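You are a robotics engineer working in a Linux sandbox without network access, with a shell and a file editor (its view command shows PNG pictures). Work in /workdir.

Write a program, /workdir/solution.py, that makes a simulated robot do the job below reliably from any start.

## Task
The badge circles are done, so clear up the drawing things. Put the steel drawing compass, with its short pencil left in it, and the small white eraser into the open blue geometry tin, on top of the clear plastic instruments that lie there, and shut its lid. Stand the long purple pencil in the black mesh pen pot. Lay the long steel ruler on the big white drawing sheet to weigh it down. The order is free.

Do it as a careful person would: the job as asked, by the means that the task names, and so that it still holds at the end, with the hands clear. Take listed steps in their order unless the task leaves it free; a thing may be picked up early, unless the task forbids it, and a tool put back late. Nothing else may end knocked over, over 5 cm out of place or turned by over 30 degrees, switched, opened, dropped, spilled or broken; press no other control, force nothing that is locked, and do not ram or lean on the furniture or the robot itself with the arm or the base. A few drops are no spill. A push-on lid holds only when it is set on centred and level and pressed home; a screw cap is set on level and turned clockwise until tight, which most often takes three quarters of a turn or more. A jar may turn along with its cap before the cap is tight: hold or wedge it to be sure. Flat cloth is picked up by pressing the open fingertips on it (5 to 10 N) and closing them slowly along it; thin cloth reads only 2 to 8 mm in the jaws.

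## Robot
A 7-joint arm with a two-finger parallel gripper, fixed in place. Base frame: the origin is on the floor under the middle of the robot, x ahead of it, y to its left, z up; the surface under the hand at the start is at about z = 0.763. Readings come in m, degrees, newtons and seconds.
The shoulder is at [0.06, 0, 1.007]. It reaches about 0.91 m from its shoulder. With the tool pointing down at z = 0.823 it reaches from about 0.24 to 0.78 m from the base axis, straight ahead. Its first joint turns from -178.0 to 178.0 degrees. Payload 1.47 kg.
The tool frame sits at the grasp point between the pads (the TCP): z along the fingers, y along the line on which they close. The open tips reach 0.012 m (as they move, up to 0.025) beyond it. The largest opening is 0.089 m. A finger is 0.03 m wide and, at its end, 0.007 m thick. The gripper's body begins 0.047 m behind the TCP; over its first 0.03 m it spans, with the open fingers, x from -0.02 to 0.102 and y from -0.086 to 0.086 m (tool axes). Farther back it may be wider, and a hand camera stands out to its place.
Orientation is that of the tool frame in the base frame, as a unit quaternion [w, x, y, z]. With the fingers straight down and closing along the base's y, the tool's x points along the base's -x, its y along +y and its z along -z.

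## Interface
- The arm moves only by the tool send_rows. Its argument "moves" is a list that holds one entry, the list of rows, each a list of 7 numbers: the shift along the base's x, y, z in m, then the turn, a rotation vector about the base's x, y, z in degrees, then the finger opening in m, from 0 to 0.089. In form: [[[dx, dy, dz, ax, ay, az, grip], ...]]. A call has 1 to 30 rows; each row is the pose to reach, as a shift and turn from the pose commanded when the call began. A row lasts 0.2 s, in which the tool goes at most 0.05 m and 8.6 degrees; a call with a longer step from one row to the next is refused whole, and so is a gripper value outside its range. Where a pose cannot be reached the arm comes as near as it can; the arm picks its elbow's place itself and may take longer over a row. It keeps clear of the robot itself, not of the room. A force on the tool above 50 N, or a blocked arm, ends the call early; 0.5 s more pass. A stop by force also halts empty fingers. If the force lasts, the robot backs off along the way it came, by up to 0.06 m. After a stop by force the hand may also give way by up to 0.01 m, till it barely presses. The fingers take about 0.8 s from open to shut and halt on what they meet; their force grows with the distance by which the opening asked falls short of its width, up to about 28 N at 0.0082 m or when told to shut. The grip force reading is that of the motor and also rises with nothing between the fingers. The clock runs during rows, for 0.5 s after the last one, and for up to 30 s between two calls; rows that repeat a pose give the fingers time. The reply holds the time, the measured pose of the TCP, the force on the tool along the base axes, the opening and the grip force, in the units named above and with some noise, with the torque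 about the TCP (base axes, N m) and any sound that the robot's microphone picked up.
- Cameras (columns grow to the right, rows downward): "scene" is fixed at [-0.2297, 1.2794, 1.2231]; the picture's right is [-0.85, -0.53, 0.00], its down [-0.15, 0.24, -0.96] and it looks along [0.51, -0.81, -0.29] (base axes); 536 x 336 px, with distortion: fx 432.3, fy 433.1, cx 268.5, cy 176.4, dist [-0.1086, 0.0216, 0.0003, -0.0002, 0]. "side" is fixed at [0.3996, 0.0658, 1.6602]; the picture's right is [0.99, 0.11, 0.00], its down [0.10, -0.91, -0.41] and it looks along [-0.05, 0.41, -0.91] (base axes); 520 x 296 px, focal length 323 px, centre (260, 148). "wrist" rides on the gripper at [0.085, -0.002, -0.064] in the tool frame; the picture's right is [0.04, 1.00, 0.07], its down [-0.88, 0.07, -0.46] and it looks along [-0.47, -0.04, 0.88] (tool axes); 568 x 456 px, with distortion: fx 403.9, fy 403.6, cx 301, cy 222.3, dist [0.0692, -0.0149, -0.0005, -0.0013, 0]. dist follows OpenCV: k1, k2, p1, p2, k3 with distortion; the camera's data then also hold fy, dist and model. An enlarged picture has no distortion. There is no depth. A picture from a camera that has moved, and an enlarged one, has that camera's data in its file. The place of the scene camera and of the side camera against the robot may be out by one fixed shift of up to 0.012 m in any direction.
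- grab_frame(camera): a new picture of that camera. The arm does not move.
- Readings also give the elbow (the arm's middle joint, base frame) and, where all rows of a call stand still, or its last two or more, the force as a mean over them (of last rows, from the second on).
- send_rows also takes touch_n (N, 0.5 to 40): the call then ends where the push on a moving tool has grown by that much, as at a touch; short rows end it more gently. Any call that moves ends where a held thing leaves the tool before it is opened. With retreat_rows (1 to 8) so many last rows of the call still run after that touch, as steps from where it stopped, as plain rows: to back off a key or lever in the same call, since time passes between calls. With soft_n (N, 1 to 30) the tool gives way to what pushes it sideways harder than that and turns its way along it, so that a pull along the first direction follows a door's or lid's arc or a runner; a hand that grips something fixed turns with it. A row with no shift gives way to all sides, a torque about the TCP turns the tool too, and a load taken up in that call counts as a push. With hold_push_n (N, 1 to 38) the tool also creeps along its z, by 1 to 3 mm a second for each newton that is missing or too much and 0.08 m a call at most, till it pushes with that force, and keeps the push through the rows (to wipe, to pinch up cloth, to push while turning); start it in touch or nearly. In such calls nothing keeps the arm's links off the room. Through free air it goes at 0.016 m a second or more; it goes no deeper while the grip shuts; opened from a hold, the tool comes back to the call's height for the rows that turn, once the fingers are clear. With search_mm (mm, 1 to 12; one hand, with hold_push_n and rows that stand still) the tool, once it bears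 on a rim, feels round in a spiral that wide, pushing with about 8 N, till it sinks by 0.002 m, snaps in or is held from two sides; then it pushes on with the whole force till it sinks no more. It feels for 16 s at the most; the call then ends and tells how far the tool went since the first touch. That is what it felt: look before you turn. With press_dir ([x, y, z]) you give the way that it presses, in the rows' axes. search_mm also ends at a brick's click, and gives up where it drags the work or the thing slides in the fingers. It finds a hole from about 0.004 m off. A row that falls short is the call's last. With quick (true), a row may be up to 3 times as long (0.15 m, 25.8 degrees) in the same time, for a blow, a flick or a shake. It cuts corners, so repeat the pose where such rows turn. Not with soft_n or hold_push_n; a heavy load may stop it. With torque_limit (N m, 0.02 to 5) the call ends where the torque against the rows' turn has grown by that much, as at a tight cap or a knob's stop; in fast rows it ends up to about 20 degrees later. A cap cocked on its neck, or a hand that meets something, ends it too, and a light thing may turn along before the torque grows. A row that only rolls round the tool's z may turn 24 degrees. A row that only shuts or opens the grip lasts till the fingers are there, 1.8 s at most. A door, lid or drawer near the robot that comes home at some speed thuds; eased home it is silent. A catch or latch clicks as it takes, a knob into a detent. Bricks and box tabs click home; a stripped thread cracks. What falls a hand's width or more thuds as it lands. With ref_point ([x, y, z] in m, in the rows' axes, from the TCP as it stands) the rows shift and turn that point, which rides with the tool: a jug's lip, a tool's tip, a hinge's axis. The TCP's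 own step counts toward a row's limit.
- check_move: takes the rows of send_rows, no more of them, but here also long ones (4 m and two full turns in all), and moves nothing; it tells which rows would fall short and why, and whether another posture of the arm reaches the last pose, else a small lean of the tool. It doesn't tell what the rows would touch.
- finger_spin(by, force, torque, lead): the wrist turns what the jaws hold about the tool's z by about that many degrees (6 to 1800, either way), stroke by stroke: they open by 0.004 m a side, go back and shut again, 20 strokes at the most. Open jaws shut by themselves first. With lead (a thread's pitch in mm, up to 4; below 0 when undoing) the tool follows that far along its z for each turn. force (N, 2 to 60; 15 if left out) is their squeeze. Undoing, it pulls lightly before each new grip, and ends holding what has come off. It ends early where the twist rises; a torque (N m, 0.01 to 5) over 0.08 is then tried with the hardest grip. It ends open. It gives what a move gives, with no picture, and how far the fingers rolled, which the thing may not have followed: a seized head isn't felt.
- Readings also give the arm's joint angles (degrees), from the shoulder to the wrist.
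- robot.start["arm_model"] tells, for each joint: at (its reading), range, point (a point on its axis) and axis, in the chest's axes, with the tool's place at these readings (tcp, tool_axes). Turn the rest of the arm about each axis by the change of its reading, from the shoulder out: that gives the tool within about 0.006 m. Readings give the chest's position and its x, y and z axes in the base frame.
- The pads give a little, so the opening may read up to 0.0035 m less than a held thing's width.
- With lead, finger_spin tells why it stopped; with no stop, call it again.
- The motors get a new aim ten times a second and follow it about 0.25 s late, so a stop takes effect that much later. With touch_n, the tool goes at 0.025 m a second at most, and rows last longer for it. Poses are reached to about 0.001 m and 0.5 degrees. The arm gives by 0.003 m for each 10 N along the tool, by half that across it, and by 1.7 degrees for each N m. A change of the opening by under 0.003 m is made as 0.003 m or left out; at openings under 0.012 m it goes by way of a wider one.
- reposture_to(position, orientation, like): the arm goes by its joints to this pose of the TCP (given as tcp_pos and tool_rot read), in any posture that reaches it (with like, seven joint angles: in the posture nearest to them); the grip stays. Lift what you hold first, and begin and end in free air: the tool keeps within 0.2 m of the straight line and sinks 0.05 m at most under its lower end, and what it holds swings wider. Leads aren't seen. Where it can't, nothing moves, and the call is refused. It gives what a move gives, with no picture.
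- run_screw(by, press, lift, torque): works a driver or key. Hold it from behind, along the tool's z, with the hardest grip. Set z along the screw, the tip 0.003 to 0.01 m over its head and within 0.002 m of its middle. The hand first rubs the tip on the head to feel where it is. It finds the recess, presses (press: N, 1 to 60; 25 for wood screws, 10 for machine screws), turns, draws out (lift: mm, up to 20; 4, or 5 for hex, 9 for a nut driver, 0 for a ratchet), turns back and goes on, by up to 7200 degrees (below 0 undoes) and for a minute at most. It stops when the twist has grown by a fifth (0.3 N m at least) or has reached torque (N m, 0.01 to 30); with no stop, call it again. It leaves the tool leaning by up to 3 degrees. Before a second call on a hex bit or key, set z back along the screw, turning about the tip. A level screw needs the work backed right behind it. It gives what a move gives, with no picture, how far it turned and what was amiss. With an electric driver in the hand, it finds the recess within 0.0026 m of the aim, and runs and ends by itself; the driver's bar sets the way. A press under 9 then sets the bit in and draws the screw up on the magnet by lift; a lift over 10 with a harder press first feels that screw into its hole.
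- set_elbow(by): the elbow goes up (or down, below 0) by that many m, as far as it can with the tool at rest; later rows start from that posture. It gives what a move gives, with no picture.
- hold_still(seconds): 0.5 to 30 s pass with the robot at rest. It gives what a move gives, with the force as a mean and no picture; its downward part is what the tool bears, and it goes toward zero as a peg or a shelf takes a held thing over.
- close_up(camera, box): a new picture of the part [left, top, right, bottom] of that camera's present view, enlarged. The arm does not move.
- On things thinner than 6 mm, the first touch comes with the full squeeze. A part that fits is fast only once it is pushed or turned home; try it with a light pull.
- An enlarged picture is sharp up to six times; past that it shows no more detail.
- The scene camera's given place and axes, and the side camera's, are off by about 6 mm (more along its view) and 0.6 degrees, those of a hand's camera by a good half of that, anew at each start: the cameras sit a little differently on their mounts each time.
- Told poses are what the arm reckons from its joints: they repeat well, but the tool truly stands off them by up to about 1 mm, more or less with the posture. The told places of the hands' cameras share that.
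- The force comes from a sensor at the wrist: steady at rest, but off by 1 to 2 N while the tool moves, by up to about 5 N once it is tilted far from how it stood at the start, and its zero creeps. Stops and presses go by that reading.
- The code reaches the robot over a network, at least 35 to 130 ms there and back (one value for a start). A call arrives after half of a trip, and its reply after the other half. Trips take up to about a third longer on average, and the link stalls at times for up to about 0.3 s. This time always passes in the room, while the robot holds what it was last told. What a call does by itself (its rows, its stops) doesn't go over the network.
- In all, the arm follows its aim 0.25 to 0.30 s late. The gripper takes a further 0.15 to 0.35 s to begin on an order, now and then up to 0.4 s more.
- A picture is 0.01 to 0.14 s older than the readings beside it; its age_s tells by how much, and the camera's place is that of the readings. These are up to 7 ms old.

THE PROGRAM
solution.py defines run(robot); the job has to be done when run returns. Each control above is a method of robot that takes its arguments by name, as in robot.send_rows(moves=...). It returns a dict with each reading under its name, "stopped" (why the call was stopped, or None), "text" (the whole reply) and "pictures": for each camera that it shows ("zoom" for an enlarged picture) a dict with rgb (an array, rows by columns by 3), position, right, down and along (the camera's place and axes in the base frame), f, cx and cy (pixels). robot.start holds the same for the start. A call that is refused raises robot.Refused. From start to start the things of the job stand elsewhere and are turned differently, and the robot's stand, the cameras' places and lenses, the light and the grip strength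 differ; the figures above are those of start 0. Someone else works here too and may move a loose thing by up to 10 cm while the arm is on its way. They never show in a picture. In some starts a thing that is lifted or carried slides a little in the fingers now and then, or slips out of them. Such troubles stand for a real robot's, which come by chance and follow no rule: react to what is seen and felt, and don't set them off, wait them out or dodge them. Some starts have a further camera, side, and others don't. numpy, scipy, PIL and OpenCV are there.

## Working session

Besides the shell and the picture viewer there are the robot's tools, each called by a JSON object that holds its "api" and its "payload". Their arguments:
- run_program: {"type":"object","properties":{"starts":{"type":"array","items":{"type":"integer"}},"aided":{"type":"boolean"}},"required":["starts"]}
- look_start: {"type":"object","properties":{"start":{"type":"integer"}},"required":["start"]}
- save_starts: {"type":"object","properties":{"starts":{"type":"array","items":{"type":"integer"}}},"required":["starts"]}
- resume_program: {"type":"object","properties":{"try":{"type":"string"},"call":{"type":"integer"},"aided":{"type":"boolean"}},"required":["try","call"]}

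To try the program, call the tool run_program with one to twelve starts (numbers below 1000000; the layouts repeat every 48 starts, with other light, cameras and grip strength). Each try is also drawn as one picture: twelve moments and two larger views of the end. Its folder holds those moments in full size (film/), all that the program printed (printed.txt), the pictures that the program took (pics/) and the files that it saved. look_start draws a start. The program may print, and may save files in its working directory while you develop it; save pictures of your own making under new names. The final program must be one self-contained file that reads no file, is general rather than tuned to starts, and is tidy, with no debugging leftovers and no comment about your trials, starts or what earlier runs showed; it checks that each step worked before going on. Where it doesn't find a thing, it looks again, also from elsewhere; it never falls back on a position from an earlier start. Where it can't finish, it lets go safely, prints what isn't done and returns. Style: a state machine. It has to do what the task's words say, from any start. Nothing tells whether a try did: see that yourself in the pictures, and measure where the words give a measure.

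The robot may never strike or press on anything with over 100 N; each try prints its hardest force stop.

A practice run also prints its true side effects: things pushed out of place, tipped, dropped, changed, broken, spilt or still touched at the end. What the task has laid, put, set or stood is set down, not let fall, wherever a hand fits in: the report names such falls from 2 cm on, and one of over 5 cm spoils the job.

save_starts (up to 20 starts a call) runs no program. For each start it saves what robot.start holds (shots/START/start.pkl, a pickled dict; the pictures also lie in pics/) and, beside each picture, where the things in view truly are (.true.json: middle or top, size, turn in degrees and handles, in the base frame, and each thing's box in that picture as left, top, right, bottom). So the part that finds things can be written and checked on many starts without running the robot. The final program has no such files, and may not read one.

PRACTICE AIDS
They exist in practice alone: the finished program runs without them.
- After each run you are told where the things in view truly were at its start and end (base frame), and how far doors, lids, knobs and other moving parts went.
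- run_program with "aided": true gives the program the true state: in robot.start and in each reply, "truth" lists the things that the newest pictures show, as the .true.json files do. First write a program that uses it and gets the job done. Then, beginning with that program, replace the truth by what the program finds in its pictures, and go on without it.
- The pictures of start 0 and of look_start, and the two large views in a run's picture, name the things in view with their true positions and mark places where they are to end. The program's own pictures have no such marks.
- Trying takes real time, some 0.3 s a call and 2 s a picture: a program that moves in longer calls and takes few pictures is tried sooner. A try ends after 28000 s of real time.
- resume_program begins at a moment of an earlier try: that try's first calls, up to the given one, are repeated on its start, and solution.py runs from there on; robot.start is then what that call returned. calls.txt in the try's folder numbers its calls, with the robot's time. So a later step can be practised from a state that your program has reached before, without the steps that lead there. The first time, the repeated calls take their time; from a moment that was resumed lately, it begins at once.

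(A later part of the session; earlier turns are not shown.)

```bash
cd /workdir && cat src/a_base.py src/c_arm.py
```

```text
"""Clears up the drawing things on the desk.

The compass and the eraser go into the geometry tin and its lid is shut, the
long pencil is stood in the pen pot, and the steel ruler is laid on the sheet.
Things are found with the wrist camera, heights by touch.
Lengths are in metres and angles in degrees, in the base frame.
"""
import heapq
from collections import Counter, namedtuple
from contextlib import suppress
from itertools import combinations, product, takewhile

import cv2
import numpy as np
from scipy.ndimage import distance_transform_edt, map_coordinates, maximum_filter1d
from scipy.optimize import minimize
from scipy.spatial.transform import Rotation

UP = np.array([0.0, 0.0, 1.0])
SHOULDER = np.array([0.06, 0.0, 0.0])   # foot of the arm's first axis
ROUGH_DESK_Z = 0.763                    # only until the desk has been measured
CAMERA = (0.085, 0.0, -0.064)           # about where it sits in the tool frame
FINGER_HALF_WIDTH = 0.015
WIDE_OPEN = 0.089
STRAIGHT_ELBOW = 23                     # reading of the fourth joint with the arm stretched
EMPTY = 0.00015                         # shut fingers read less than this

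TIN_LENGTH, TIN_WIDTH, TIN_HEIGHT = 0.190, 0.088, 0.022
POT_RADIUS, POT_HEIGHT = 0.040, 0.098
RULER_LENGTH, RULER_WIDTH = 0.318, 0.026
SHEET_LENGTH, SHEET_WIDTH = 0.297, 0.210
PENCIL_LENGTH = 0.165


# ------------------------------------------------------------------ geometry

def unit(v):
    return np.asarray(v, float) / np.linalg.norm(v)


def flat(v):
    return np.array([v[0], v[1], 0.0])


def at_height(p, z):
    return np.array([p[0], p[1], z])


def cos(angle):
    return np.cos(np.radians(angle))


def sin(angle):
    return np.sin(np.radians(angle))


def heading(angle):
    return np.array([cos(angle), sin(angle), 0.0])


def bearing(v):
    return float(np.degrees(np.arctan2(v[1], v[0])))


def azimuth(p):
    return bearing(p - SHOULDER)


def distance(a, b):
    """Distance in the plane of the desk, for points or arrays of points."""
    return np.linalg.norm(np.subtract(a, b)[..., :2], axis=-1)


def wrap(angle):
    return (angle + 180.0) % 360.0 - 180.0


def turn(axis, angle):
    return cv2.Rodrigues(unit(axis) * np.radians(angle))[0]


def tool(yaw, pitch=0.0):
    """Fingers down and the camera towards yaw; pitch swings the tips that way."""
    x = heading(yaw)
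    return np.column_stack([x, np.cross(x, UP), -UP]) @ turn([0, 1, 0], pitch)


def outward_first(yaws, point):
    """The yaws, beginning with those that leave the wrist least twisted over a point."""
    return sorted(yaws, key=lambda yaw: abs(wrap(yaw - azimuth(point))))


def tip_reach(opening):
    """How far the fingertips reach past the TCP; their links swing on an arc."""
    return np.sqrt(0.055 ** 2 - (opening / 2 - 0.009) ** 2) - 0.030


def lattice(xs, ys, zs):
    return np.array(list(product(xs, ys, zs)), float)


class Place:
    """Where a thing lies on the desk and, if it was seen, how well its shape fitted."""

    def __init__(self, at, yaw, shape=None, score=0.0, seen=1.0):
        self.at, self.yaw = np.asarray(at, float), yaw
        self.shape, self.score, self.seen = shape, score, seen
        self.along, self.across = heading(yaw), heading(yaw + 90)
        self.axes = np.array([self.along, self.across, UP])

    def world(self, points):
        return self.at + np.asarray(points, float) @ self.axes

    def local(self, points):
        return (np.asarray(points, float) - self.at) @ self.axes.T

    def body(self):
        """Points just inside the thing's outline."""
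        layer = self.shape.layers[0]
        return self.world(layer.points[layer.weights > 0])


class Pose(namedtuple("Pose", "tcp axes")):
    """A pose of the tool; the columns of axes are its x, y and z."""

    def world(self, points):
        return self.tcp + np.asarray(points, float) @ self.axes.T

    def local(self, points):
        return (np.asarray(points, float) - self.tcp) @ self.axes

    def shifted(self, shift):
        return Pose(self.tcp + shift, self.axes)

    def raised(self, height):
        return self.shifted(UP * height)

    def turned(self, centre, axis, angle):
        rotation = turn(axis, angle)
        return Pose(centre + rotation @ (self.tcp - centre), rotation @ self.axes)

    def carried(self, start, goal):
        """The pose that goes along with a thing from one place to another."""
        return self.turned(start.at, UP, goal.yaw - start.yaw).shifted(goal.at - start.at)


def pose_with(tool_point, point, axes):
    """The pose with these axes that puts a point of the tool at a point of the room."""
    return Pose(point - axes @ np.asarray(tool_point, float), axes)


class Setback(Exception):
    """A step did not go as it should."""


class Stuck(Setback):
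    """The arm stopped short of a pose although it met nothing."""


class Moved(Setback):
    """A thing is no longer where it was seen."""


# ----------------------------------------------------------------------- arm

def hand_points(opening):
    """Points on the outside of the hand, in the tool frame: tips, links, camera, box and body."""
    gap = opening / 2
    return np.vstack([
        lattice((-0.015, 0.015), (-gap - 0.007, gap + 0.007), [tip_reach(opening)]),
        lattice((-0.02, 0.02), (-gap - 0.046, -gap - 0.02, gap + 0.02, gap + 0.046), [-0.035]),
        lattice((0.06, 0.105), (-0.045, 0, 0.045), (-0.047, -0.09)),
        lattice([-0.055], (-0.04, 0, 0.04), (-0.075, -0.115)),
        lattice((-0.045, 0.045), (-0.045, 0.045), (-0.16, -0.2, -0.24))])


def swing(start, goal):
    """Poses that lead round the arm's first axis and keep the wrist off its stop."""
    def polar(pose):
        angle = azimuth(pose.tcp)
        attitude = Rotation.from_matrix(turn(UP, -angle) @ pose.axes @ tool(0).T)
        return np.array([angle, distance(pose.tcp, SHOULDER), pose.tcp[2],
                         *attitude.as_euler("XYZ", degrees=True)])

    def pose_of(angle, radius, z, *attitude):
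        rotation = Rotation.from_euler("XYZ", attitude, degrees=True).as_matrix()
        return Pose(SHOULDER + heading(angle) * radius + UP * z,
                    turn(UP, angle) @ rotation @ tool(0))

    first, last = polar(start), polar(goal)
    count = max(np.linalg.norm(goal.tcp - start.tcp) / 0.025, np.abs(last - first).max() / 6)
    return [pose_of(*values) for values in np.linspace(first, last, int(count) + 2)]


def between(start, goal):
    """The shift and the turn, as a rotation vector, that lead from one pose to another."""
    spin = Rotation.from_matrix(goal.axes @ start.axes.T).as_rotvec(degrees=True)
    return goal.tcp - start.tcp, spin


class Arm:
    """Moves the tool through poses and keeps the newest readings."""

    def __init__(self, robot):
        self.robot, self.grip = robot, WIDE_OPEN
        self.felt_slip = self.heard_click = False
        self._note(robot.start)

    def _note(self, reply):
        axes = Rotation.from_quat(np.roll(reply["tool_rot"], -1)).as_matrix()
        self.pose = Pose(np.array(reply["tcp_pos"], float), axes)
        self.opening, self.force = reply["grip_width"], np.array(reply["force"], float)
        self.joints = list(reply["joint angles"])
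        self.stopped = reply.get("stopped") or ""
        self.felt_slip |= "left the tool" in self.stopped
        self.heard_click |= "click" in reply.get("text", "")

    def _row(self, pose):
        return [float(value) for value in (*np.concatenate(between(self.pose, pose)), self.grip)]

    def _send(self, poses, step, **stops):
        path = [self.pose]
        for goal in poses:
            start = path[-1]
            shift, spin = between(start, goal)
            count = int(max(np.linalg.norm(shift) / step, np.linalg.norm(spin) / 6.5)) + 1
            path += [Pose(start.tcp + shift * part,
                          Rotation.from_rotvec(spin * part, degrees=True).as_matrix() @ start.axes)
                     for part in np.arange(1, count + 1) / count]
        for first in range(1, len(path), 30):
            if not self.is_at(path[first - 1], 0.008, 2):
                return
            rows = [self._row(pose) for pose in path[first:first + 30]]
            self._note(self.robot.send_rows(moves=[rows], **stops))
            if self.stopped:
                return

    def is_at(self, pose, slack, angle_slack):
        shift, spin = between(self.pose, pose)
        return np.linalg.norm(shift) < slack and np.linalg.norm(spin) < angle_slack

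    def gets_to(self, *poses, step=0.04, **stops):
        """Goes through the poses in straight lines, a step in each row; tells if it arrives."""
        self._send(poses, step, **stops)
        return not self.stopped and self.is_at(poses[-1], 0.008, 4)

    def move(self, *poses, **how):
        if self.gets_to(*poses, **how):
            return
        if self.stopped:
            raise Setback(f"the arm was {self.stopped}")
        raise Stuck("a pose is out of reach")

    def feel_down(self, depth, force, step=0.001):
        """Lowers the tool slowly until it pushes with that force; tells whether it does."""
        self._send([self.pose.raised(-depth)], step, touch_n=force)
        return "force" in self.stopped

    def rise(self, height, step=0.01):
        self._send([self.pose.raised(height)], step)

        self.grip = opening
        self._send([self.pose], 1)

    def reaches(self, *poses):
        """Whether the arm can swing to the first pose and go on, without being stretched."""
        route = swing(self.pose, poses[0])[5::8]
        for pose in poses:
            spare = 0.012 if distance(pose.tcp, SHOULDER) > 0.55 else 0.0
            route.append(pose.shifted(heading(azimuth(pose.tcp)) * spare))
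        return "would fall short" not in self.robot.check_move(moves=[list(map(self._row, route))])

    def straighten(self, pose):
        """If the upper arm is twisted or the elbow has sunk, goes to the pose in a plain posture."""
        if abs(self.joints[2]) + abs(self.joints[4]) > 20 or self.joints[3] < STRAIGHT_ELBOW:
            quaternion = np.roll(Rotation.from_matrix(pose.axes).as_quat(), 1)
            with suppress(self.robot.Refused):
                self._note(self.robot.reposture_to(
                    position=pose.tcp.tolist(), orientation=quaternion.tolist(),
                    like=[azimuth(pose.tcp), 0, 0, 100, 0, 60, 0]))

    def picture(self):
        self._send([self.pose] * 2, 1)
        return self.robot.grab_frame(camera="wrist")["pictures"]["wrist"]
```

```bash
cd /workdir && cat src/d_desk.py
```

```text
# ---------------------------------------------------------------------- desk

# A fit has to reach near_score close to where the thing was last, far_score elsewhere, and
# glimpse_score in the part that the camera sees from close by.
# To measure a thing, the camera looks down from look_height on its point aim.
Thing = namedtuple("Thing", "shapes near_score far_score glimpse_score look_height aim",
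                   defaults=[(0, 0, 0)])
THINGS = {"tin": Thing([TIN, SHUT_TIN], 0.5, 0.55, 0.6, 0.36, (0, -0.045, 0)),
          "pot": Thing([POT], 0.36, 0.42, None, 0.36),
          "compass": Thing(COMPASSES, 0.45, 0.55, 0.35, 0.28, (0.035, 0, 0)),
          "eraser": Thing([ERASER], 0.65, 0.8, 0.35, 0.28),
          "pencil": Thing([PENCIL], 0.5, 0.6, 0.5, 0.30),
          "ruler": Thing([RULER, RULER_ON_PAPER], 0.45, 0.5, 0.35, 0.42),
          "sheet": Thing([SHEET], 0.6, 0.6, 0.7, 0.44)}


class Desk:
    """What is known of the desk and the things on it, and the looking that finds it out."""

    def __init__(self, arm):
        self.arm, self.optics = arm, Optics()
        self.places = {}
        self.missed_at = {}             # places at which things seemed to be gone
        self.scooped_at = []            # points at which the hand has tried to take the ruler
        self.lid = 0                    # opening angle of the tin's lid
        self.pencil_stands = False
        self.load = np.empty((0, 3))    # points of what the hand holds, in the tool frame
        self.edge = self.view = None
        self.overview = []

    @property
    def z(self):
        return self.optics.desk_z

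    def heights(self, points, margin):
        """How high things stand within a margin around each of the points."""
        heights = np.zeros(len(points))
        if "tin" in self.places:
            x, y, _ = self.places["tin"].local(points).T
            heights[slab(TIN_LENGTH, TIN_WIDTH)(x, y) < margin] = TIN_HEIGHT
            lean = -TIN_WIDTH * cos(self.lid)
            lid = slab(TIN_LENGTH, abs(lean) + 0.01)(x, y - (TIN_WIDTH + lean) / 2)
            heights[lid < margin] = TIN_HEIGHT + (TIN_WIDTH + 0.01) * sin(self.lid)
        if "pot" in self.places:
            radius, top = (0.07, PENCIL_LENGTH) if self.pencil_stands else (POT_RADIUS, POT_HEIGHT)
            near = distance(points, self.places["pot"].at) < radius + margin
            heights = np.maximum(heights, near * (top + 0.005))
        return heights

    def is_clear(self, poses, opening):
        """Whether the hand above its fingers keeps off the tall things in these poses."""
        points = np.vstack([pose.world(hand_points(opening)[4:]) for pose in poses])
        heights = self.heights(points, 0.012)
        return np.all((heights == 0) | (points[:, 2] > self.z + heights))

    def travel(self, goal):
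        """Takes the hand and its load to a pose, over whatever stands in the way."""
        def lift(pose):
            points = pose.world(body)
            heights = self.heights(points, 0.03)
            floor = self.z + heights + np.where(heights > 0, 0.033, 0.018)
            return np.max(floor - points[:, 2], initial=0.0)

        body = np.vstack([hand_points(max(self.arm.opening, self.arm.grip)), self.load])
        route = swing(self.arm.pose, goal)
        self.arm.move(*map(Pose.raised, route, maximum_filter1d(list(map(lift, route)), 3)), goal)

    def look(self):
        self.view = View(self.arm.picture(), self.optics, self.arm.pose, self.arm.opening)
        return self.view

    def look_at(self, point, height, swivel=0.0):
        """Looks down on a point, or obliquely at it where the arm cannot get over it."""
        angle, radius = azimuth(point), distance(point, SHOULDER) - 0.03
        stand = np.clip(radius, 0.40, 0.74)
        axes = tool(angle + swivel, 28 + bearing([height, radius - stand]))
        goal = pose_with(CAMERA, SHOULDER + heading(angle) * stand + UP * (self.z + height), axes)
        if not len(self.load):
            self.arm.grip = WIDE_OPEN
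        self._straighten_if_high(goal)
        self.travel(goal)
        self._straighten_if_high(goal)
        return self.look()

    def _straighten_if_high(self, goal):
        if not len(self.load) and min(goal.tcp[2], self.arm.pose.tcp[2]) > self.z + 0.225:
            self.arm.straighten(goal)

    def sweep(self, radius, azimuths):
        """Takes a new overview from high above."""
        self.overview = [self.look_at(SHOULDER + heading(angle) * radius, 0.55)
                         for angle in azimuths]

    def holds(self, points):
        """Which of the points lie on the part of the desk that is within reach."""
        return (self.edge.local(points)[..., 0] > 0) & (distance(points, SHOULDER) < 0.9)

    def off_sheet(self, points):
        """How far the points lie outside the drawing sheet; below zero on it."""
        x, y, _ = self.places["sheet"].local(points).T
        return slab(SHEET_LENGTH, SHEET_WIDTH)(x, y)

    def spot_in_overview(self, name, avoid=SHOULDER):
        """The likeliest place of a thing on the desk, away from a point to avoid."""
        middle = at_height(np.mean([view.told_place for view in self.overview], axis=0), self.z)
        return best_of(search(self.overview, shape, middle, 0.55,
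                              lambda grid: self.holds(grid) & (distance(grid, avoid) > 0.1))
                       for shape in THINGS[name].shapes)

    def _guesses(self, name):
        """Where to look for a thing, and the score it needs there."""
        thing = THINGS[name]
        if name in self.places:
            yield self.places[name], thing.near_score
        else:
            yield self.spot_in_overview(name), thing.far_score
        for radius, azimuths in ((0.62, (80, 55, 30, 5)), (0.46, (-5, 25, 60, 95))):
            self.sweep(radius, azimuths)
            likeliest = self.spot_in_overview(name)
            yield likeliest, thing.far_score
            yield self.spot_in_overview(name, avoid=likeliest.at), thing.far_score

    def locate(self, name):
        """Finds a thing and measures its place from close above."""
        thing = THINGS[name]
        for guess, needed in self._guesses(name):
            aside = np.zeros(3)
            for side in (1, -1, 1):
                inward = self.edge.along * max(0.1 - self.edge.local(guess.at)[0], 0)
                self.look_at(guess.world(thing.aim) + inward + aside, thing.look_height)
                place = self.seek(name, guess.at, 0.13)
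                if place.score > 0.7 * needed and distance(place.at, guess.at) > 0.04:
                    guess, aside = place, np.zeros(3)
                elif place.score > needed:
                    self.note(name, place, self.view)
                    return self.places[name]
                else:
                    aside = heading(azimuth(guess.at) + 90 * side) * 0.06
        raise Setback(f"the {name} is not to be seen")

    def seek(self, name, point, radius):
        """The likeliest place of a thing near a point, in the newest view."""
        return best_of(search([self.view], shape, at_height(point, self.z), radius, self.holds)
                       for shape in THINGS[name].shapes)

    def note(self, name, place, view):
        if name == "tin":
            self.lid = 0 if place.shape is SHUT_TIN else lid_angle(view, place)
        # A shut tin does not show its hinge, which is on the side where it was before.
        if place.shape is SHUT_TIN and place.along @ self.places.get(name, place).along < 0:
            place = Place(place.at, place.yaw + 180, SHUT_TIN, place.score)
        self.places[name] = place

    def confirm(self, name):
        """Makes sure, from where the hand is, that a thing has not been moved."""
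        known = self.places[name]
        place = fit([self.look()], known)
        along, across, _ = np.abs(known.local(place.at))
        if place.score < THINGS[name].glimpse_score * place.seen or along > 0.015 or across > 0.005:
            self.miss(name)

    def miss(self, name):
        """Reports a thing as moved, unless it seemed so before and was found there again."""
        before, self.missed_at[name] = self.missed_at.get(name), self.places[name]
        if not before or distance(before.at, self.places[name].at) > 0.005:
            raise Moved(f"the {name} is no longer where it was")

    def bare_spot(self):
        """The middle of the widest patch of bare desk within easy reach."""
        room = Room(self.overview, self.edge)
        gaps = np.minimum(room.gaps, self.edge.local(room.grid)[..., 0] - 0.04)
        best = np.argmax(gaps * (np.abs(distance(room.grid, SHOULDER) - 0.54) < 0.09))
        return at_height(room.grid.reshape(-1, 3)[best], self.z)

    def survey(self):
        """Finds the tall things, the desk's height and edge, and the errors of the camera."""
        self.sweep(0.58, (88, 62, 36, 10))
        self.edge = desk_edge(self.overview, self.z)
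        self.optics.white = paper_colour(self.overview, self.spot_in_overview("sheet"))
        for name in ("tin", "pot"):
            place = self.spot_in_overview(name)
            self.note(name, place, min(self.overview,
                                       key=lambda view: distance(view.told_place, place.at)))
        spot = self.bare_spot()
        low_views = [self.look_at(spot, 0.26, swivel) for swivel in (70, -70)]
        calibrate(self.optics, self.overview + low_views, 0.01)

        self.arm.grip = 0.02
        self.travel(pose_with((0, 0, tip_reach(0.02)), at_height(spot, self.z + 0.03),
                              tool(azimuth(spot))))
        if not self.arm.feel_down(0.06, 3, step=0.0015):
            raise Setback("the fingers did not meet the desk")
        self.optics.desk_z = self.arm.pose.tcp[2] - tip_reach(self.arm.opening) - 0.0005
        self.arm.rise(0.04)
        calibrate(self.optics, self.overview + low_views, 0.0001)
        self.edge = desk_edge(self.overview, self.z)


# --------------------------------------------------------------------- ruler

JUT_DEPTH = 0.032       # how far inside the edge the ruler's middle stays when its end juts out
SCOOP_PITCH, SCOOP_OPENING = 32, 0.045


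class Scoop:
    """How the hand takes the ruler by the end that juts over the desk's edge."""

    def __init__(self, edge, ruler, spare=0.0):
        """With spare, the hand's route takes that much more room than it needs."""
        self.ruler = ruler = Place(ruler.at, ruler.yaw + 180 * (ruler.along @ edge.along > 0), RULER)
        slant, square = ruler.across @ edge.along, max(-ruler.along @ edge.along, 0.01)
        to_air = (edge.local(ruler.at)[0] + 0.024 * abs(slant) + 0.007) / square
        self.reach, self.side = max(to_air + FINGER_HALF_WIDTH, 0.075), -1 if slant > 0 else 1
        grip = self.pose(ruler, SCOOP_PITCH, 0.023).raised(-0.007)
        beside = grip.shifted(self.side * ruler.across * (0.045 + spare) - UP * spare / 3)
        self.route = [self.pose(ruler).raised(0.045), beside.raised(0.05), beside, grip]
        self.wrist_room = distance(grip.world([0, 0, -0.25]), SHOULDER) - 0.15 - spare

    def pose(self, ruler, pitch=80, depth=0.028):
        """The pose with the jaws on the ruler's faces and its far edge at depth past the TCP."""
        z = -self.side * ruler.across * cos(pitch) - UP * sin(pitch)
        axes = np.column_stack([-ruler.along, np.cross(ruler.along, z), z])
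        far_edge = ruler.world([self.reach, -self.side * RULER_WIDTH / 2, 0])
        return pose_with((0, 0, depth), far_edge, axes)

    def is_possible(self, desk):
        tries = sum(distance(point, self.ruler.at) < 0.02 for point in desk.scooped_at)
        return (self.reach < 0.13 and self.wrist_room > 0 and tries < 2
                and desk.is_clear(self.route, SCOOP_OPENING) and desk.arm.reaches(*self.route))


def slides(desk, ruler):
    """Ways to slide the ruler past other things until it juts over the edge, easiest first.

    Yields each way, a list of places, with its effort."""
    cell, twist = 0.01, 15
    room = Room(desk.overview, desk.edge, ruler)
    depths, offsets = JUT_DEPTH + cell * np.arange(45), cell * np.arange(-60, 61)
    middles = desk.edge.world(lattice(depths, offsets, [0])).reshape(len(depths), -1, 3)
    yaws = desk.edge.yaw + np.arange(0, 180, twist)
    spine = np.linspace(-0.5, 0.5, 31) * (RULER_LENGTH - 0.012)
    gaps = np.array([room.around(middles[..., None, :] + np.outer(spine, heading(yaw))).min(axis=2)
                     for yaw in yaws]) - RULER_WIDTH / 2
    from_arm, from_pot = distance(middles, SHOULDER), distance(middles, desk.places["pot"].at)
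    toll = (1 + 10 * ramp(gaps, 0.02, 0.004) + 200 * ramp(gaps, 0.004, -0.012)
            + 50 * ramp(from_pot, 0.14, 0.08) + 200 * (np.abs(from_arm - 0.46) > 0.24))

    def place_of(node):
        return Place(middles[node[1:]], yaws[node[0]], RULER)

    nearest = distance(middles, ruler.at).argmin()
    first = (round((ruler.yaw - yaws[0]) / twist) % len(yaws), *divmod(int(nearest), len(offsets)))
    yaws[first[0]] = ruler.yaw
    moves = [(0, i, j, np.hypot(i, j)) for i, j in product((-1, 0, 1), repeat=2) if i or j]
    moves += [(-1, 0, 0, 6), (1, 0, 0, 6)]
    queue, came_from = [(0.0, first, first)], {}
    while queue:
        effort, node, before = heapq.heappop(queue)
        if node in came_from:
            continue
        came_from[node] = before
        if node[1] == 0 and node[2] % 3 == 0 and 0.6 < abs(cos(node[0] * twist)) < 0.9:
            way = [node]
            while way[-1] != first:
                way.append(came_from[way[-1]])
            yield [ruler] + [place_of(step) for step in reversed(way)], effort
        for k, i, j, length in moves:
            after = ((node[0] + k) % len(yaws), node[1] + i, node[2] + j)
            if 0 <= after[1] < len(depths) and 0 <= after[2] < len(offsets):
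                heapq.heappush(queue, (effort + length * toll[after], after, node))


def plan_slide(desk, ruler):
    """The best way to a place where the ruler can be taken, if possible with some leeway."""
    def cost(option):
        (way, effort), leeway = option
        cramped = max(0.06 - Scoop(desk.edge, way[-1]).wrist_room, 0)
        return effort + 500 * cramped - 400 * leeway

    for (way, _), leeway in sorted(product(slides(desk, ruler), (1, 0.3)), key=cost):
        ends = (Place(way[-1].at, way[-1].yaw + error * leeway) for error in (-6, 6))
        if all(Scoop(desk.edge, end, spare=0.015 * leeway).is_possible(desk) for end in ends):
            return way
    raise Setback("there is no room to slide it over the edge")


def legs(desk, way):
    """Where to press on the ruler and how much of its way to lead it, the most useful first.

    Pressed off its middle it cannot be turned, but that keeps the hand away from tall things
    and the load off the sheet, which would come along."""
    def is_firm(point):
        return desk.edge.local(point)[0] > 0.01 and desk.off_sheet(point) > RULER_WIDTH / 2

    ruler = way[0]
    parts = [way[:3 + int(share * len(way))] for share in (1, 0.7, 0.4, 0.2)]
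    straight = list(takewhile(lambda place: place.yaw == ruler.yaw, way[:10]))
    spots = list(lattice((0, 0.09, -0.09, 0.13, -0.13), [0], [0]))
    if desk.off_sheet(ruler.body()).min() < 0:
        spots.sort(key=lambda spot: -min(desk.off_sheet(ruler.world(spot)), 0.07))
    for spot in spots:
        for part in [straight] if spot.any() else parts:
            leg = list(takewhile(lambda place: is_firm(place.world(spot)), part))
            if len(leg) >= min(3, len(way)):
                yield ruler.world(spot), leg


def presses(point, yaw):
    """Poses of shut fingers that stand on a point: upright, or slanting where it is far off."""
    if distance(point, SHOULDER) > 0.69:
        return [pose_with((-FINGER_HALF_WIDTH, 0, tip_reach(0)), point, tool(azimuth(point), 22))]
    return [pose_with((0, 0, tip_reach(0)), point, tool(angle))
            for angle in outward_first(yaw + np.arange(0, 360, 22.5), point)]


def walk(press, way, inward):
    """Poses of fingers that press on the ruler and lead it along a way.

    A ruler under the fingers turns only about one of its ends, so each turn is made
    half about one end and half about the other, and a little too far, as the ruler lags."""
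    poses = [press]
    for start, goal in zip(way, way[1:]):
        angle = 1.12 * wrap(2 * (goal.yaw - start.yaw)) / 2
        bulge = start.across * np.copysign(0.23 * sin(angle / 2), start.across @ inward)
        halfway = Place((start.at + goal.at) / 2 + bulge, start.yaw + angle / 2)
        poses += [poses[-1].carried(start, step)
                  for step in (halfway, Place(goal.at, start.yaw + angle))]
    return poses
```

```bash
cd /workdir && cat src/e_job.py
```

```text
# ------------------------------------------------------------- state machine

HOVER = 0.036           # height from which the hand goes straight down
ROUNDS = 16             # times that a chore is taken up before it is left undone
PATIENCE = 150          # setbacks after which the whole job is given up
LID_WIDE = 112          # the lid is leaned back this far to make room for the hand

GOALS = {"compass": "the compass is not in the tin",
         "eraser": "the eraser is not in the tin",
         "lid": "the tin's lid is not shut",
         "ruler": "the ruler is not on the drawing sheet",
         "pencil": "the long pencil is not in the pen pot"}

Grasp = namedtuple("Grasp", "pose width")
# With the tool in the pose rest, the held thing would lie at place.
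Held = namedtuple("Held", "place rest width")


def pinch(point, yaw, pitch, width):
    """A grasp whose fingertips stand on the desk on both sides of a point."""
    heel = point - heading(yaw) * np.interp(pitch, (0, 24), (FINGER_HALF_WIDTH, 0.006))
    return Grasp(pose_with((-FINGER_HALF_WIDTH, 0, tip_reach(width + 0.016)), heel,
                           tool(yaw, pitch)), width)


class Job:
    """The state machine: each state is a method that returns the next state."""

    def __init__(self, robot):
        self.robot, self.arm = robot, Arm(robot)
        self.desk = Desk(self.arm)
        self.done, self.rounds = set(), Counter()
        self.chore = self.held = self.trouble = None
        self.eraser_end = -1    # the end of the tin that the compass leaves free
        self.tin_before = {}    # for a chore: a view of the tin without its thing, and the tin's place
        self.scoop, self.ruler_carried = None, False

    def run(self):
        state, setbacks = self.choose, 0
        while state and setbacks < PATIENCE:
            try:
                state = state()
            except (Setback, self.robot.Refused) as trouble:
                print(f"{self.chore}: {trouble}")
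                self.trouble, setbacks = trouble, setbacks + 1
                state = self.put_down_here if state == self.set_aside else self.recover
        for chore, complaint in GOALS.items():
            if chore not in self.done:
                print(f"Not done: {complaint}.")

    def choose(self):
        for self.chore, state in (("survey", self.survey), ("compass", self.make_room),
                                  ("eraser", self.make_room), ("lid", self.look_at_lid),
                                  ("ruler", self.look_at_sheet), ("pencil", self.look_in_pot)):
            needs = {"survey": set(), "lid": {"compass", "eraser"}}.get(self.chore, {"survey"})
            if self.chore not in self.done and needs <= self.done and self.rounds[self.chore] < ROUNDS:
                self.rounds[self.chore] += 1
                return state
        return self.withdraw

    def tick_off(self):
        self.done.add(self.chore)
        return self.choose

    def survey(self):
        self.desk.survey()
        return self.tick_off

    def withdraw(self):
        self.arm.rise(max(0.0, self.desk.z + 0.28 - self.arm.pose.tcp[2]), step=0.03)

    def recover(self):
        """Gets the hand off the desk and sees whether it still holds its thing."""
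        arm, desk = self.arm, self.desk
        if self.held:
            arm.set_grip(0)
            # The ruler is too thin for the opening alone to tell that it is gone.
            if arm.opening < EMPTY and (arm.felt_slip or self.chore != "ruler"):
                desk.places[self.chore] = Place(arm.pose.world(desk.load).mean(axis=0), 0.0)
                self.forget_load()
        arm.rise(np.clip(desk.z + 0.075 - arm.pose.tcp[2], 0.0, HOVER))
        if isinstance(self.trouble, Stuck):
            self.withdraw()
            arm.straighten(arm.pose)
        if not self.held:
            return self.choose
        return self.aim_anew if isinstance(self.trouble, Moved) else self.set_aside

    def aim_anew(self):
        """Finds the place again that the held thing is to go to."""
        target, state = {"ruler": ("sheet", self.lay_ruler),
                         "pencil": ("pot", self.stand_pencil)}.get(self.chore,
                                                                   ("tin", self.lay_in_tin))
        self.desk.locate(target)
        return state

    def set_aside(self):
        """Takes the held thing to a bare spot, so that it can be picked up afresh."""
        place, spot = self.held.place, self.desk.bare_spot()
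        aside = Place(spot, place.yaw + azimuth(spot) - azimuth(place.at))
        self.desk.travel(self.held.rest.carried(place, aside).raised(HOVER))
        return self.put_down_here

    def put_down_here(self):
        arm, desk = self.arm, self.desk
        arm.feel_down(arm.pose.tcp[2] - desk.z, 2.5, step=0.0015)
        desk.places[self.chore] = Place(arm.pose.world(desk.load).mean(axis=0), 0.0)
        self.let_go(0.06, 0.003)
        arm.rise(0.05)
        return self.choose

    # Steps that several chores share.

    def take(self, place, grasps):
        """Picks a thing up with one of the grasps that are free and in reach."""
        arm, desk = self.arm, self.desk
        usable = (grasp for grasp in grasps if desk.is_clear([grasp.pose], grasp.width + 0.016)
                  and arm.reaches(grasp.pose.raised(HOVER + 0.005), grasp.pose))
        grasp = next(usable, None)
        if grasp is None:
            raise Setback("the hand cannot get at it")
        arm.grip = grasp.width + 0.016
        desk.travel(grasp.pose.raised(HOVER))
        if not desk.heights(place.body(), 0).any():
            desk.confirm(self.chore)
        self.touch_down(grasp.pose, 0.007, 3)
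        if grasp.width > 0.01:
            arm.rise(tip_reach(grasp.width) - tip_reach(arm.opening) + 0.001)
        arm.set_grip(0)
        if arm.stopped or abs(arm.opening - grasp.width) > 0.004:
            arm.set_grip(grasp.width + 0.016)
            raise Setback("the fingers missed it")
        self.hold(place, arm.pose)
        arm.move(arm.pose.raised(HOVER), step=0.01)

    def hold(self, place, rest):
        self.held, self.arm.felt_slip = Held(place, rest, self.arm.opening), False
        self.desk.load = rest.local(place.body()[::10])

    def check_hold(self):
        if self.arm.felt_slip or self.arm.opening < self.held.width - 0.004:
            raise Setback("it has slipped in the fingers")

    def forget_load(self):
        self.held, self.desk.load = None, np.empty((0, 3))

    def touch_down(self, pose, slack, force):
        """Lowers the tool until it touches, which has to be within slack of the pose."""
        self.arm.move(pose.raised(slack), step=0.004, touch_n=force + 2)
        if not self.arm.feel_down(2 * slack, force):
            raise Setback(f"no touch where one was due {self.arm.stopped}")

    def let_go(self, opening, rise):
        """Opens the fingers a little above what they would rub on."""
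        self.arm.rise(rise)
        self.arm.set_grip(opening)
        self.forget_load()

    # The tin.

    def lid_pose(self, tin, point, edge):
        """Upright fingers whose front (+1) or back (-1) edge has its tip at a point."""
        return pose_with((edge * FINGER_HALF_WIDTH, 0, tip_reach(self.arm.grip)), point,
                         tool(tin.yaw - 90))

    def make_room(self):
        """Leans the lid well back, so that the hand fits over the tin."""
        tin = self.desk.locate("tin")
        if self.desk.lid < 60:
            raise Setback("the tin is not open")
        if self.desk.lid < LID_WIDE - 6:
            self.arm.grip = 0.04
            start, end = (self.lid_pose(tin, lid_point(tin, angle, TIN_WIDTH, proud) - UP * 0.015, -1)
                          for angle, proud in ((self.desk.lid, -0.028), (LID_WIDE, -0.007)))
            self.desk.travel(start.raised(0.05))
            self.desk.confirm("tin")
            self.arm.move(start, step=0.005, touch_n=5)
            self.arm.move(end, start, step=0.005)
            self.desk.locate("tin")
            if self.desk.lid < LID_WIDE - 9:
                raise Setback("the lid did not lean back")
        return self.look_in_tin

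    def look_in_tin(self):
        """Sees whether the thing lies well in the tin, or else where it has to be picked up."""
        desk, tin = self.desk, self.desk.places["tin"]
        pick = self.pick_compass if self.chore == "compass" else self.pick_eraser
        desk.view.mark_changes(tin, *self.tin_before.setdefault(self.chore, (desk.view, tin)))
        place = desk.seek(self.chore, tin.at, 0.1)
        x, y, _ = tin.local(place.body()).T
        outside = slab(TIN_LENGTH, TIN_WIDTH)(x, y) > 0
        if place.score < 0.35 or outside.mean() > 0.8:
            desk.locate(self.chore)
            return pick
        desk.places[self.chore] = place
        if outside.any():
            return pick
        if self.chore == "compass":
            self.eraser_end = -np.sign(x.min() + x.max())
        elif np.sum(slab(0.036, 0.016)(*place.local(desk.places["compass"].body()).T[:2]) < 0) > 20:
            return pick
        return self.tick_off

    def pick_compass(self):
        compass = self.desk.places["compass"]
        head = compass.world([-0.002, 0, 0])
        self.take(compass, [pinch(head, yaw, pitch, 0.017) for pitch in (0, 8, 16, 24)
                            for yaw in outward_first((compass.yaw, compass.yaw + 180), head)])
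        return self.lay_in_tin

    def pick_eraser(self):
        eraser = self.desk.places["eraser"]
        self.take(eraser, [pinch(eraser.at, yaw, pitch, width) for pitch in (0, 8, 16, 24, 32, 40)
                           for turns, width in (((0, 180), 0.019), ((90, 270), 0.039))
                           for yaw in outward_first(np.add(eraser.yaw, turns), eraser.at)[:1]])
        return self.lay_in_tin

    def berths(self, tin):
        """The places in the tin that the held thing may take."""
        if self.chore == "eraser":
            spot = tin.world([0.063 * self.eraser_end, -0.002, 0.003])
            return [Place(spot, tin.yaw + angle) for angle in (90, 270)]
        body = self.held.place.local(self.held.place.body())
        pivot = [-0.056, -(body[:, 1].min() + body[:, 1].max()) / 2, 0]
        middles = [Place(tin.world([0, -0.003, 0.003]), tin.yaw + angle) for angle in (180, 0)]
        return [Place(middle.world(pivot), middle.yaw) for middle in middles]

    def lay_in_tin(self):
        arm, desk, tin = self.arm, self.desk, self.desk.places["tin"]
        poses = []
        for berth in self.berths(tin):
            pose = self.held.rest.carried(self.held.place, berth)
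            if abs(pose.axes[:, 1] @ tin.across) > 0.7:
                pose = pose.turned(berth.at, tin.along, 6)     # knuckles away from the lid
            elif pose.axes[:, 0] @ tin.across < 0:
                pitch = np.degrees(np.arcsin(pose.axes[2, 0]))
                pose = pose.turned(berth.at, pose.axes[:, 1], -pitch)
            else:
                continue                                       # the camera would meet the lid
            poses.append(pose)
        poses.sort(key=lambda pose: -pose.axes[:, 0] @ heading(azimuth(tin.at)))
        for pose in poses:
            over = pose.raised(HOVER)
            before = over.shifted(-0.07 * tin.across)
            if arm.reaches(before, over, pose):
                break
        else:
            raise Setback("the hand cannot reach into the tin")
        desk.travel(before)
        arm.move(over, step=0.012)
        desk.confirm("tin")
        self.check_hold()
        self.touch_down(pose, 0.014, 2.5)
        self.let_go(self.held.width + 0.009, 0.001)
        arm.move(arm.pose.raised(HOVER), before.raised(0.02), step=0.01)
        return self.choose

    def look_at_lid(self):
        """The lid is shut once it is seen to be down and its catch has been heard."""
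        is_down = self.desk.locate("tin").shape is SHUT_TIN
        return self.tick_off if is_down and self.arm.heard_click else self.shut_lid

    def shut_lid(self):
        """Pushes the lid down along its arc and presses it until the catch clicks."""
        arm, desk, tin = self.arm, self.desk, self.desk.places["tin"]
        arm.grip = 0.02
        behind = self.lid_pose(tin, lid_point(tin, max(desk.lid, 80) + 4, 0.08, 0.018), 1)
        desk.travel(behind.raised(0.05).shifted(-0.08 * tin.across))
        desk.confirm("tin")
        arm.move(behind.raised(0.05))
        arm.move(behind, step=0.005, touch_n=5)
        arm.move(*(self.lid_pose(tin, lid_point(tin, angle, 0.078, 0.002), 1)
                   for angle in np.linspace(85, 12, 8)), step=0.005, touch_n=10)
        arm.feel_down(0.03, 3)
        gap = arm.pose.tcp[2] - tip_reach(arm.opening) - desk.z - TIN_HEIGHT
        if gap > 0.012:
            raise Setback("something is in the way of the lid")
        for force in (20, 30, 40):
            arm.feel_down(0.025, force)
            if arm.heard_click:
                break
        arm.rise(0.04)
        return self.choose

    # The ruler.

    def look_at_sheet(self):
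        """Sees whether the ruler lies on the sheet, from several sides as glare may hide it."""
        desk, sheet = self.desk, self.desk.locate("sheet")
        for aside in (0, 0.12, -0.12) if self.ruler_carried else ():
            view = desk.look_at(sheet.world([aside, 0, 0]), 0.36) if aside else desk.view
            piece = search([view], RULER_PIECE, sheet.at, 0.06, desk.holds)
            line = piece.world(lattice(np.arange(-0.3, 0.3, 0.001), [0], [0]))
            steel = mosaic([view], "steel", line[None])[0][0] > 0
            overhang = 0.001 * np.count_nonzero(steel & (desk.off_sheet(line) > 0))
            if piece.score > 0.2 and abs(piece.local(sheet.at)[1]) < 0.07 and overhang < 0.09:
                return self.tick_off
        return self.size_up_ruler

    def size_up_ruler(self):
        ruler = self.desk.locate("ruler")
        if np.mean(self.desk.off_sheet(ruler.body()) < 0) > 0.6:
            return self.tick_off
        self.scoop = Scoop(self.desk.edge, ruler)
        return self.pick_ruler if self.scoop.is_possible(self.desk) else self.slide_ruler

    def slide_ruler(self):
        """Slides the ruler under the fingertips until one end juts over the desk's edge."""
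        arm, desk, ruler = self.arm, self.desk, self.desk.places["ruler"]
        desk.sweep(0.45, (92, 60, 28, -4))
        desk.look_at(ruler.at, 0.42)
        options = ((press, leg) for point, leg in legs(desk, plan_slide(desk, ruler))
                   for press in presses(point, ruler.yaw))
        for press, way in options:
            poses = walk(press, way, desk.edge.along)
            if desk.is_clear(poses, 0) and arm.reaches(*poses[::len(poses) // 12 + 1], poses[-1]):
                break
        else:
            raise Setback("the hand cannot lead it to the edge")
        arm.set_grip(0)
        desk.travel(press.raised(HOVER))
        desk.confirm("ruler")
        self.touch_down(press, 0.007, 3)
        arm.rise(-0.005)
        arm.move(*walk(arm.pose, way, desk.edge.along), step=0.0075)
        arm.rise(0.04)
        desk.places["ruler"] = way[-1]
        return self.choose

    def pick_ruler(self):
        arm, desk, scoop = self.arm, self.desk, self.scoop
        above, *approach, grip = scoop.route
        desk.scooped_at.append(scoop.ruler.at)
        arm.grip = SCOOP_OPENING
        desk.travel(above)
        desk.confirm("ruler")
        arm.move(*approach, step=0.02)
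        if arm.gets_to(grip, step=0.005, touch_n=5):
            arm.set_grip(0.02)
            arm.grip = 0
            arm.rise(0.004)
            arm.set_grip(0)
        if not EMPTY < arm.opening < 0.005:
            arm.set_grip(SCOOP_OPENING)
            arm.move(*approach[::-1], above, step=0.01)
            raise Setback("the fingers missed it")
        self.hold(scoop.ruler, scoop.pose(scoop.ruler))
        self.ruler_carried = True
        arm.move(grip.raised(0.035), above.raised(-0.01), step=0.006)
        return self.lay_ruler

    def lay_ruler(self):
        """Sets the ruler's long edge down on the sheet and lets it sink flat."""
        arm, desk, sheet = self.arm, self.desk, self.desk.places["sheet"]
        ruler = self.scoop.ruler
        for (angles, nearer), pitch in product((((33, 147, 213, 327), 0), ((0, 180), 0.05)),
                                               (80, 70, 60)):
            middle = sheet.at - heading(azimuth(sheet.at)) * nearer
            yaws = sorted(np.add(sheet.yaw, angles), key=lambda yaw: abs(wrap(yaw - ruler.yaw)))
            poses = (self.scoop.pose(Place(middle, yaw), pitch) for yaw in yaws)
            pose = next((pose for pose in poses if desk.is_clear([pose], 0.06)
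                         and arm.reaches(pose.raised(0.06), pose)), None)
            if pose:
                break
        else:
            raise Setback("the hand cannot reach the sheet")
        desk.travel(pose.raised(0.028))
        desk.confirm("sheet")
        self.check_hold()
        arm.gets_to(self.just_over_paper(pose, 0.012), step=0.003, touch_n=2.5)
        for opening in np.arange(0.012, 0.061, 0.008):
            arm.set_grip(opening)
            self.forget_load()
            arm.move(self.just_over_paper(pose, opening + 0.008), step=0.004)
        arm.rise(0.05)
        desk.places["ruler"] = Place(middle, 0.0)
        return self.choose

    def just_over_paper(self, pose, opening):
        """The pose at the height where the fingers, so far open, stay just off the sheet."""
        return pose.raised(self.desk.z + 0.004 - pose.world(hand_points(opening))[:, 2].min())

    # The pencil.

    def look_in_pot(self):
        """Sees whether the pencil's purple shows over the pot's floor."""
        desk = self.desk
        pot = desk.locate("pot")
        floor = desk_grid(pot.at + UP * 0.02, POT_RADIUS, 0.001)
        inside = np.linalg.norm((floor - pot.at)[..., :2], axis=-1) < POT_RADIUS - 0.003
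        purple = mosaic([desk.view], "purple", floor)[0][inside] > 0
        desk.pencil_stands = "pencil" in desk.places and np.count_nonzero(purple) > 40
        return self.tick_off if desk.pencil_stands else self.pick_pencil

    def pick_pencil(self):
        """Takes the pencil near one end, with the tool slanting towards the other."""
        pencil = self.desk.locate("pencil")
        self.take(pencil, [pinch(pencil.at - heading(yaw) * 0.055, yaw, pitch, 0.0077)
                           for pitch in (14, 24)
                           for yaw in outward_first((pencil.yaw, pencil.yaw + 180), pencil.at)])
        return self.stand_pencil

    def stand_pencil(self):
        arm, desk, rest = self.arm, self.desk, self.held.rest
        pot = desk.places["pot"]
        held_yaw = bearing(rest.axes[:, 0])
        end = self.held.place.at + heading(held_yaw) * PENCIL_LENGTH / 2 + UP * 0.004
        upright = rest.turned(end, rest.axes[:, 1], -74)
        for swivel in (-110, 110, -90, 90, -130, 130, -70, 70):
            yaw = azimuth(pot.at) + swivel
            foot = pot.at + heading(yaw) * 0.012 + UP * 0.004
            over, inside = (upright.carried(Place(end, held_yaw), Place(point, yaw))
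                            for point in (pot.at + UP * (POT_HEIGHT + 0.03), foot))
            if arm.reaches(over, inside):
                break
        else:
            raise Setback("the hand cannot reach over the pot")
        desk.travel(over)
        self.check_hold()
        self.touch_down(inside, 0.022, 2)
        if not rim_hides_pencil(desk.look(), pot):
            desk.miss("pot")
        arm.move(arm.pose.raised(0.001).turned(foot, arm.pose.axes[:, 1], 8), step=0.004)
        self.let_go(0.04, 0.0)
        desk.pencil_stands = True
        arm.move(arm.pose.shifted(-0.06 * arm.pose.axes[:, 2]).raised(0.05), step=0.02)
        desk.places["pencil"] = pot
        return self.choose


def run(robot):
    Job(robot).run()
```

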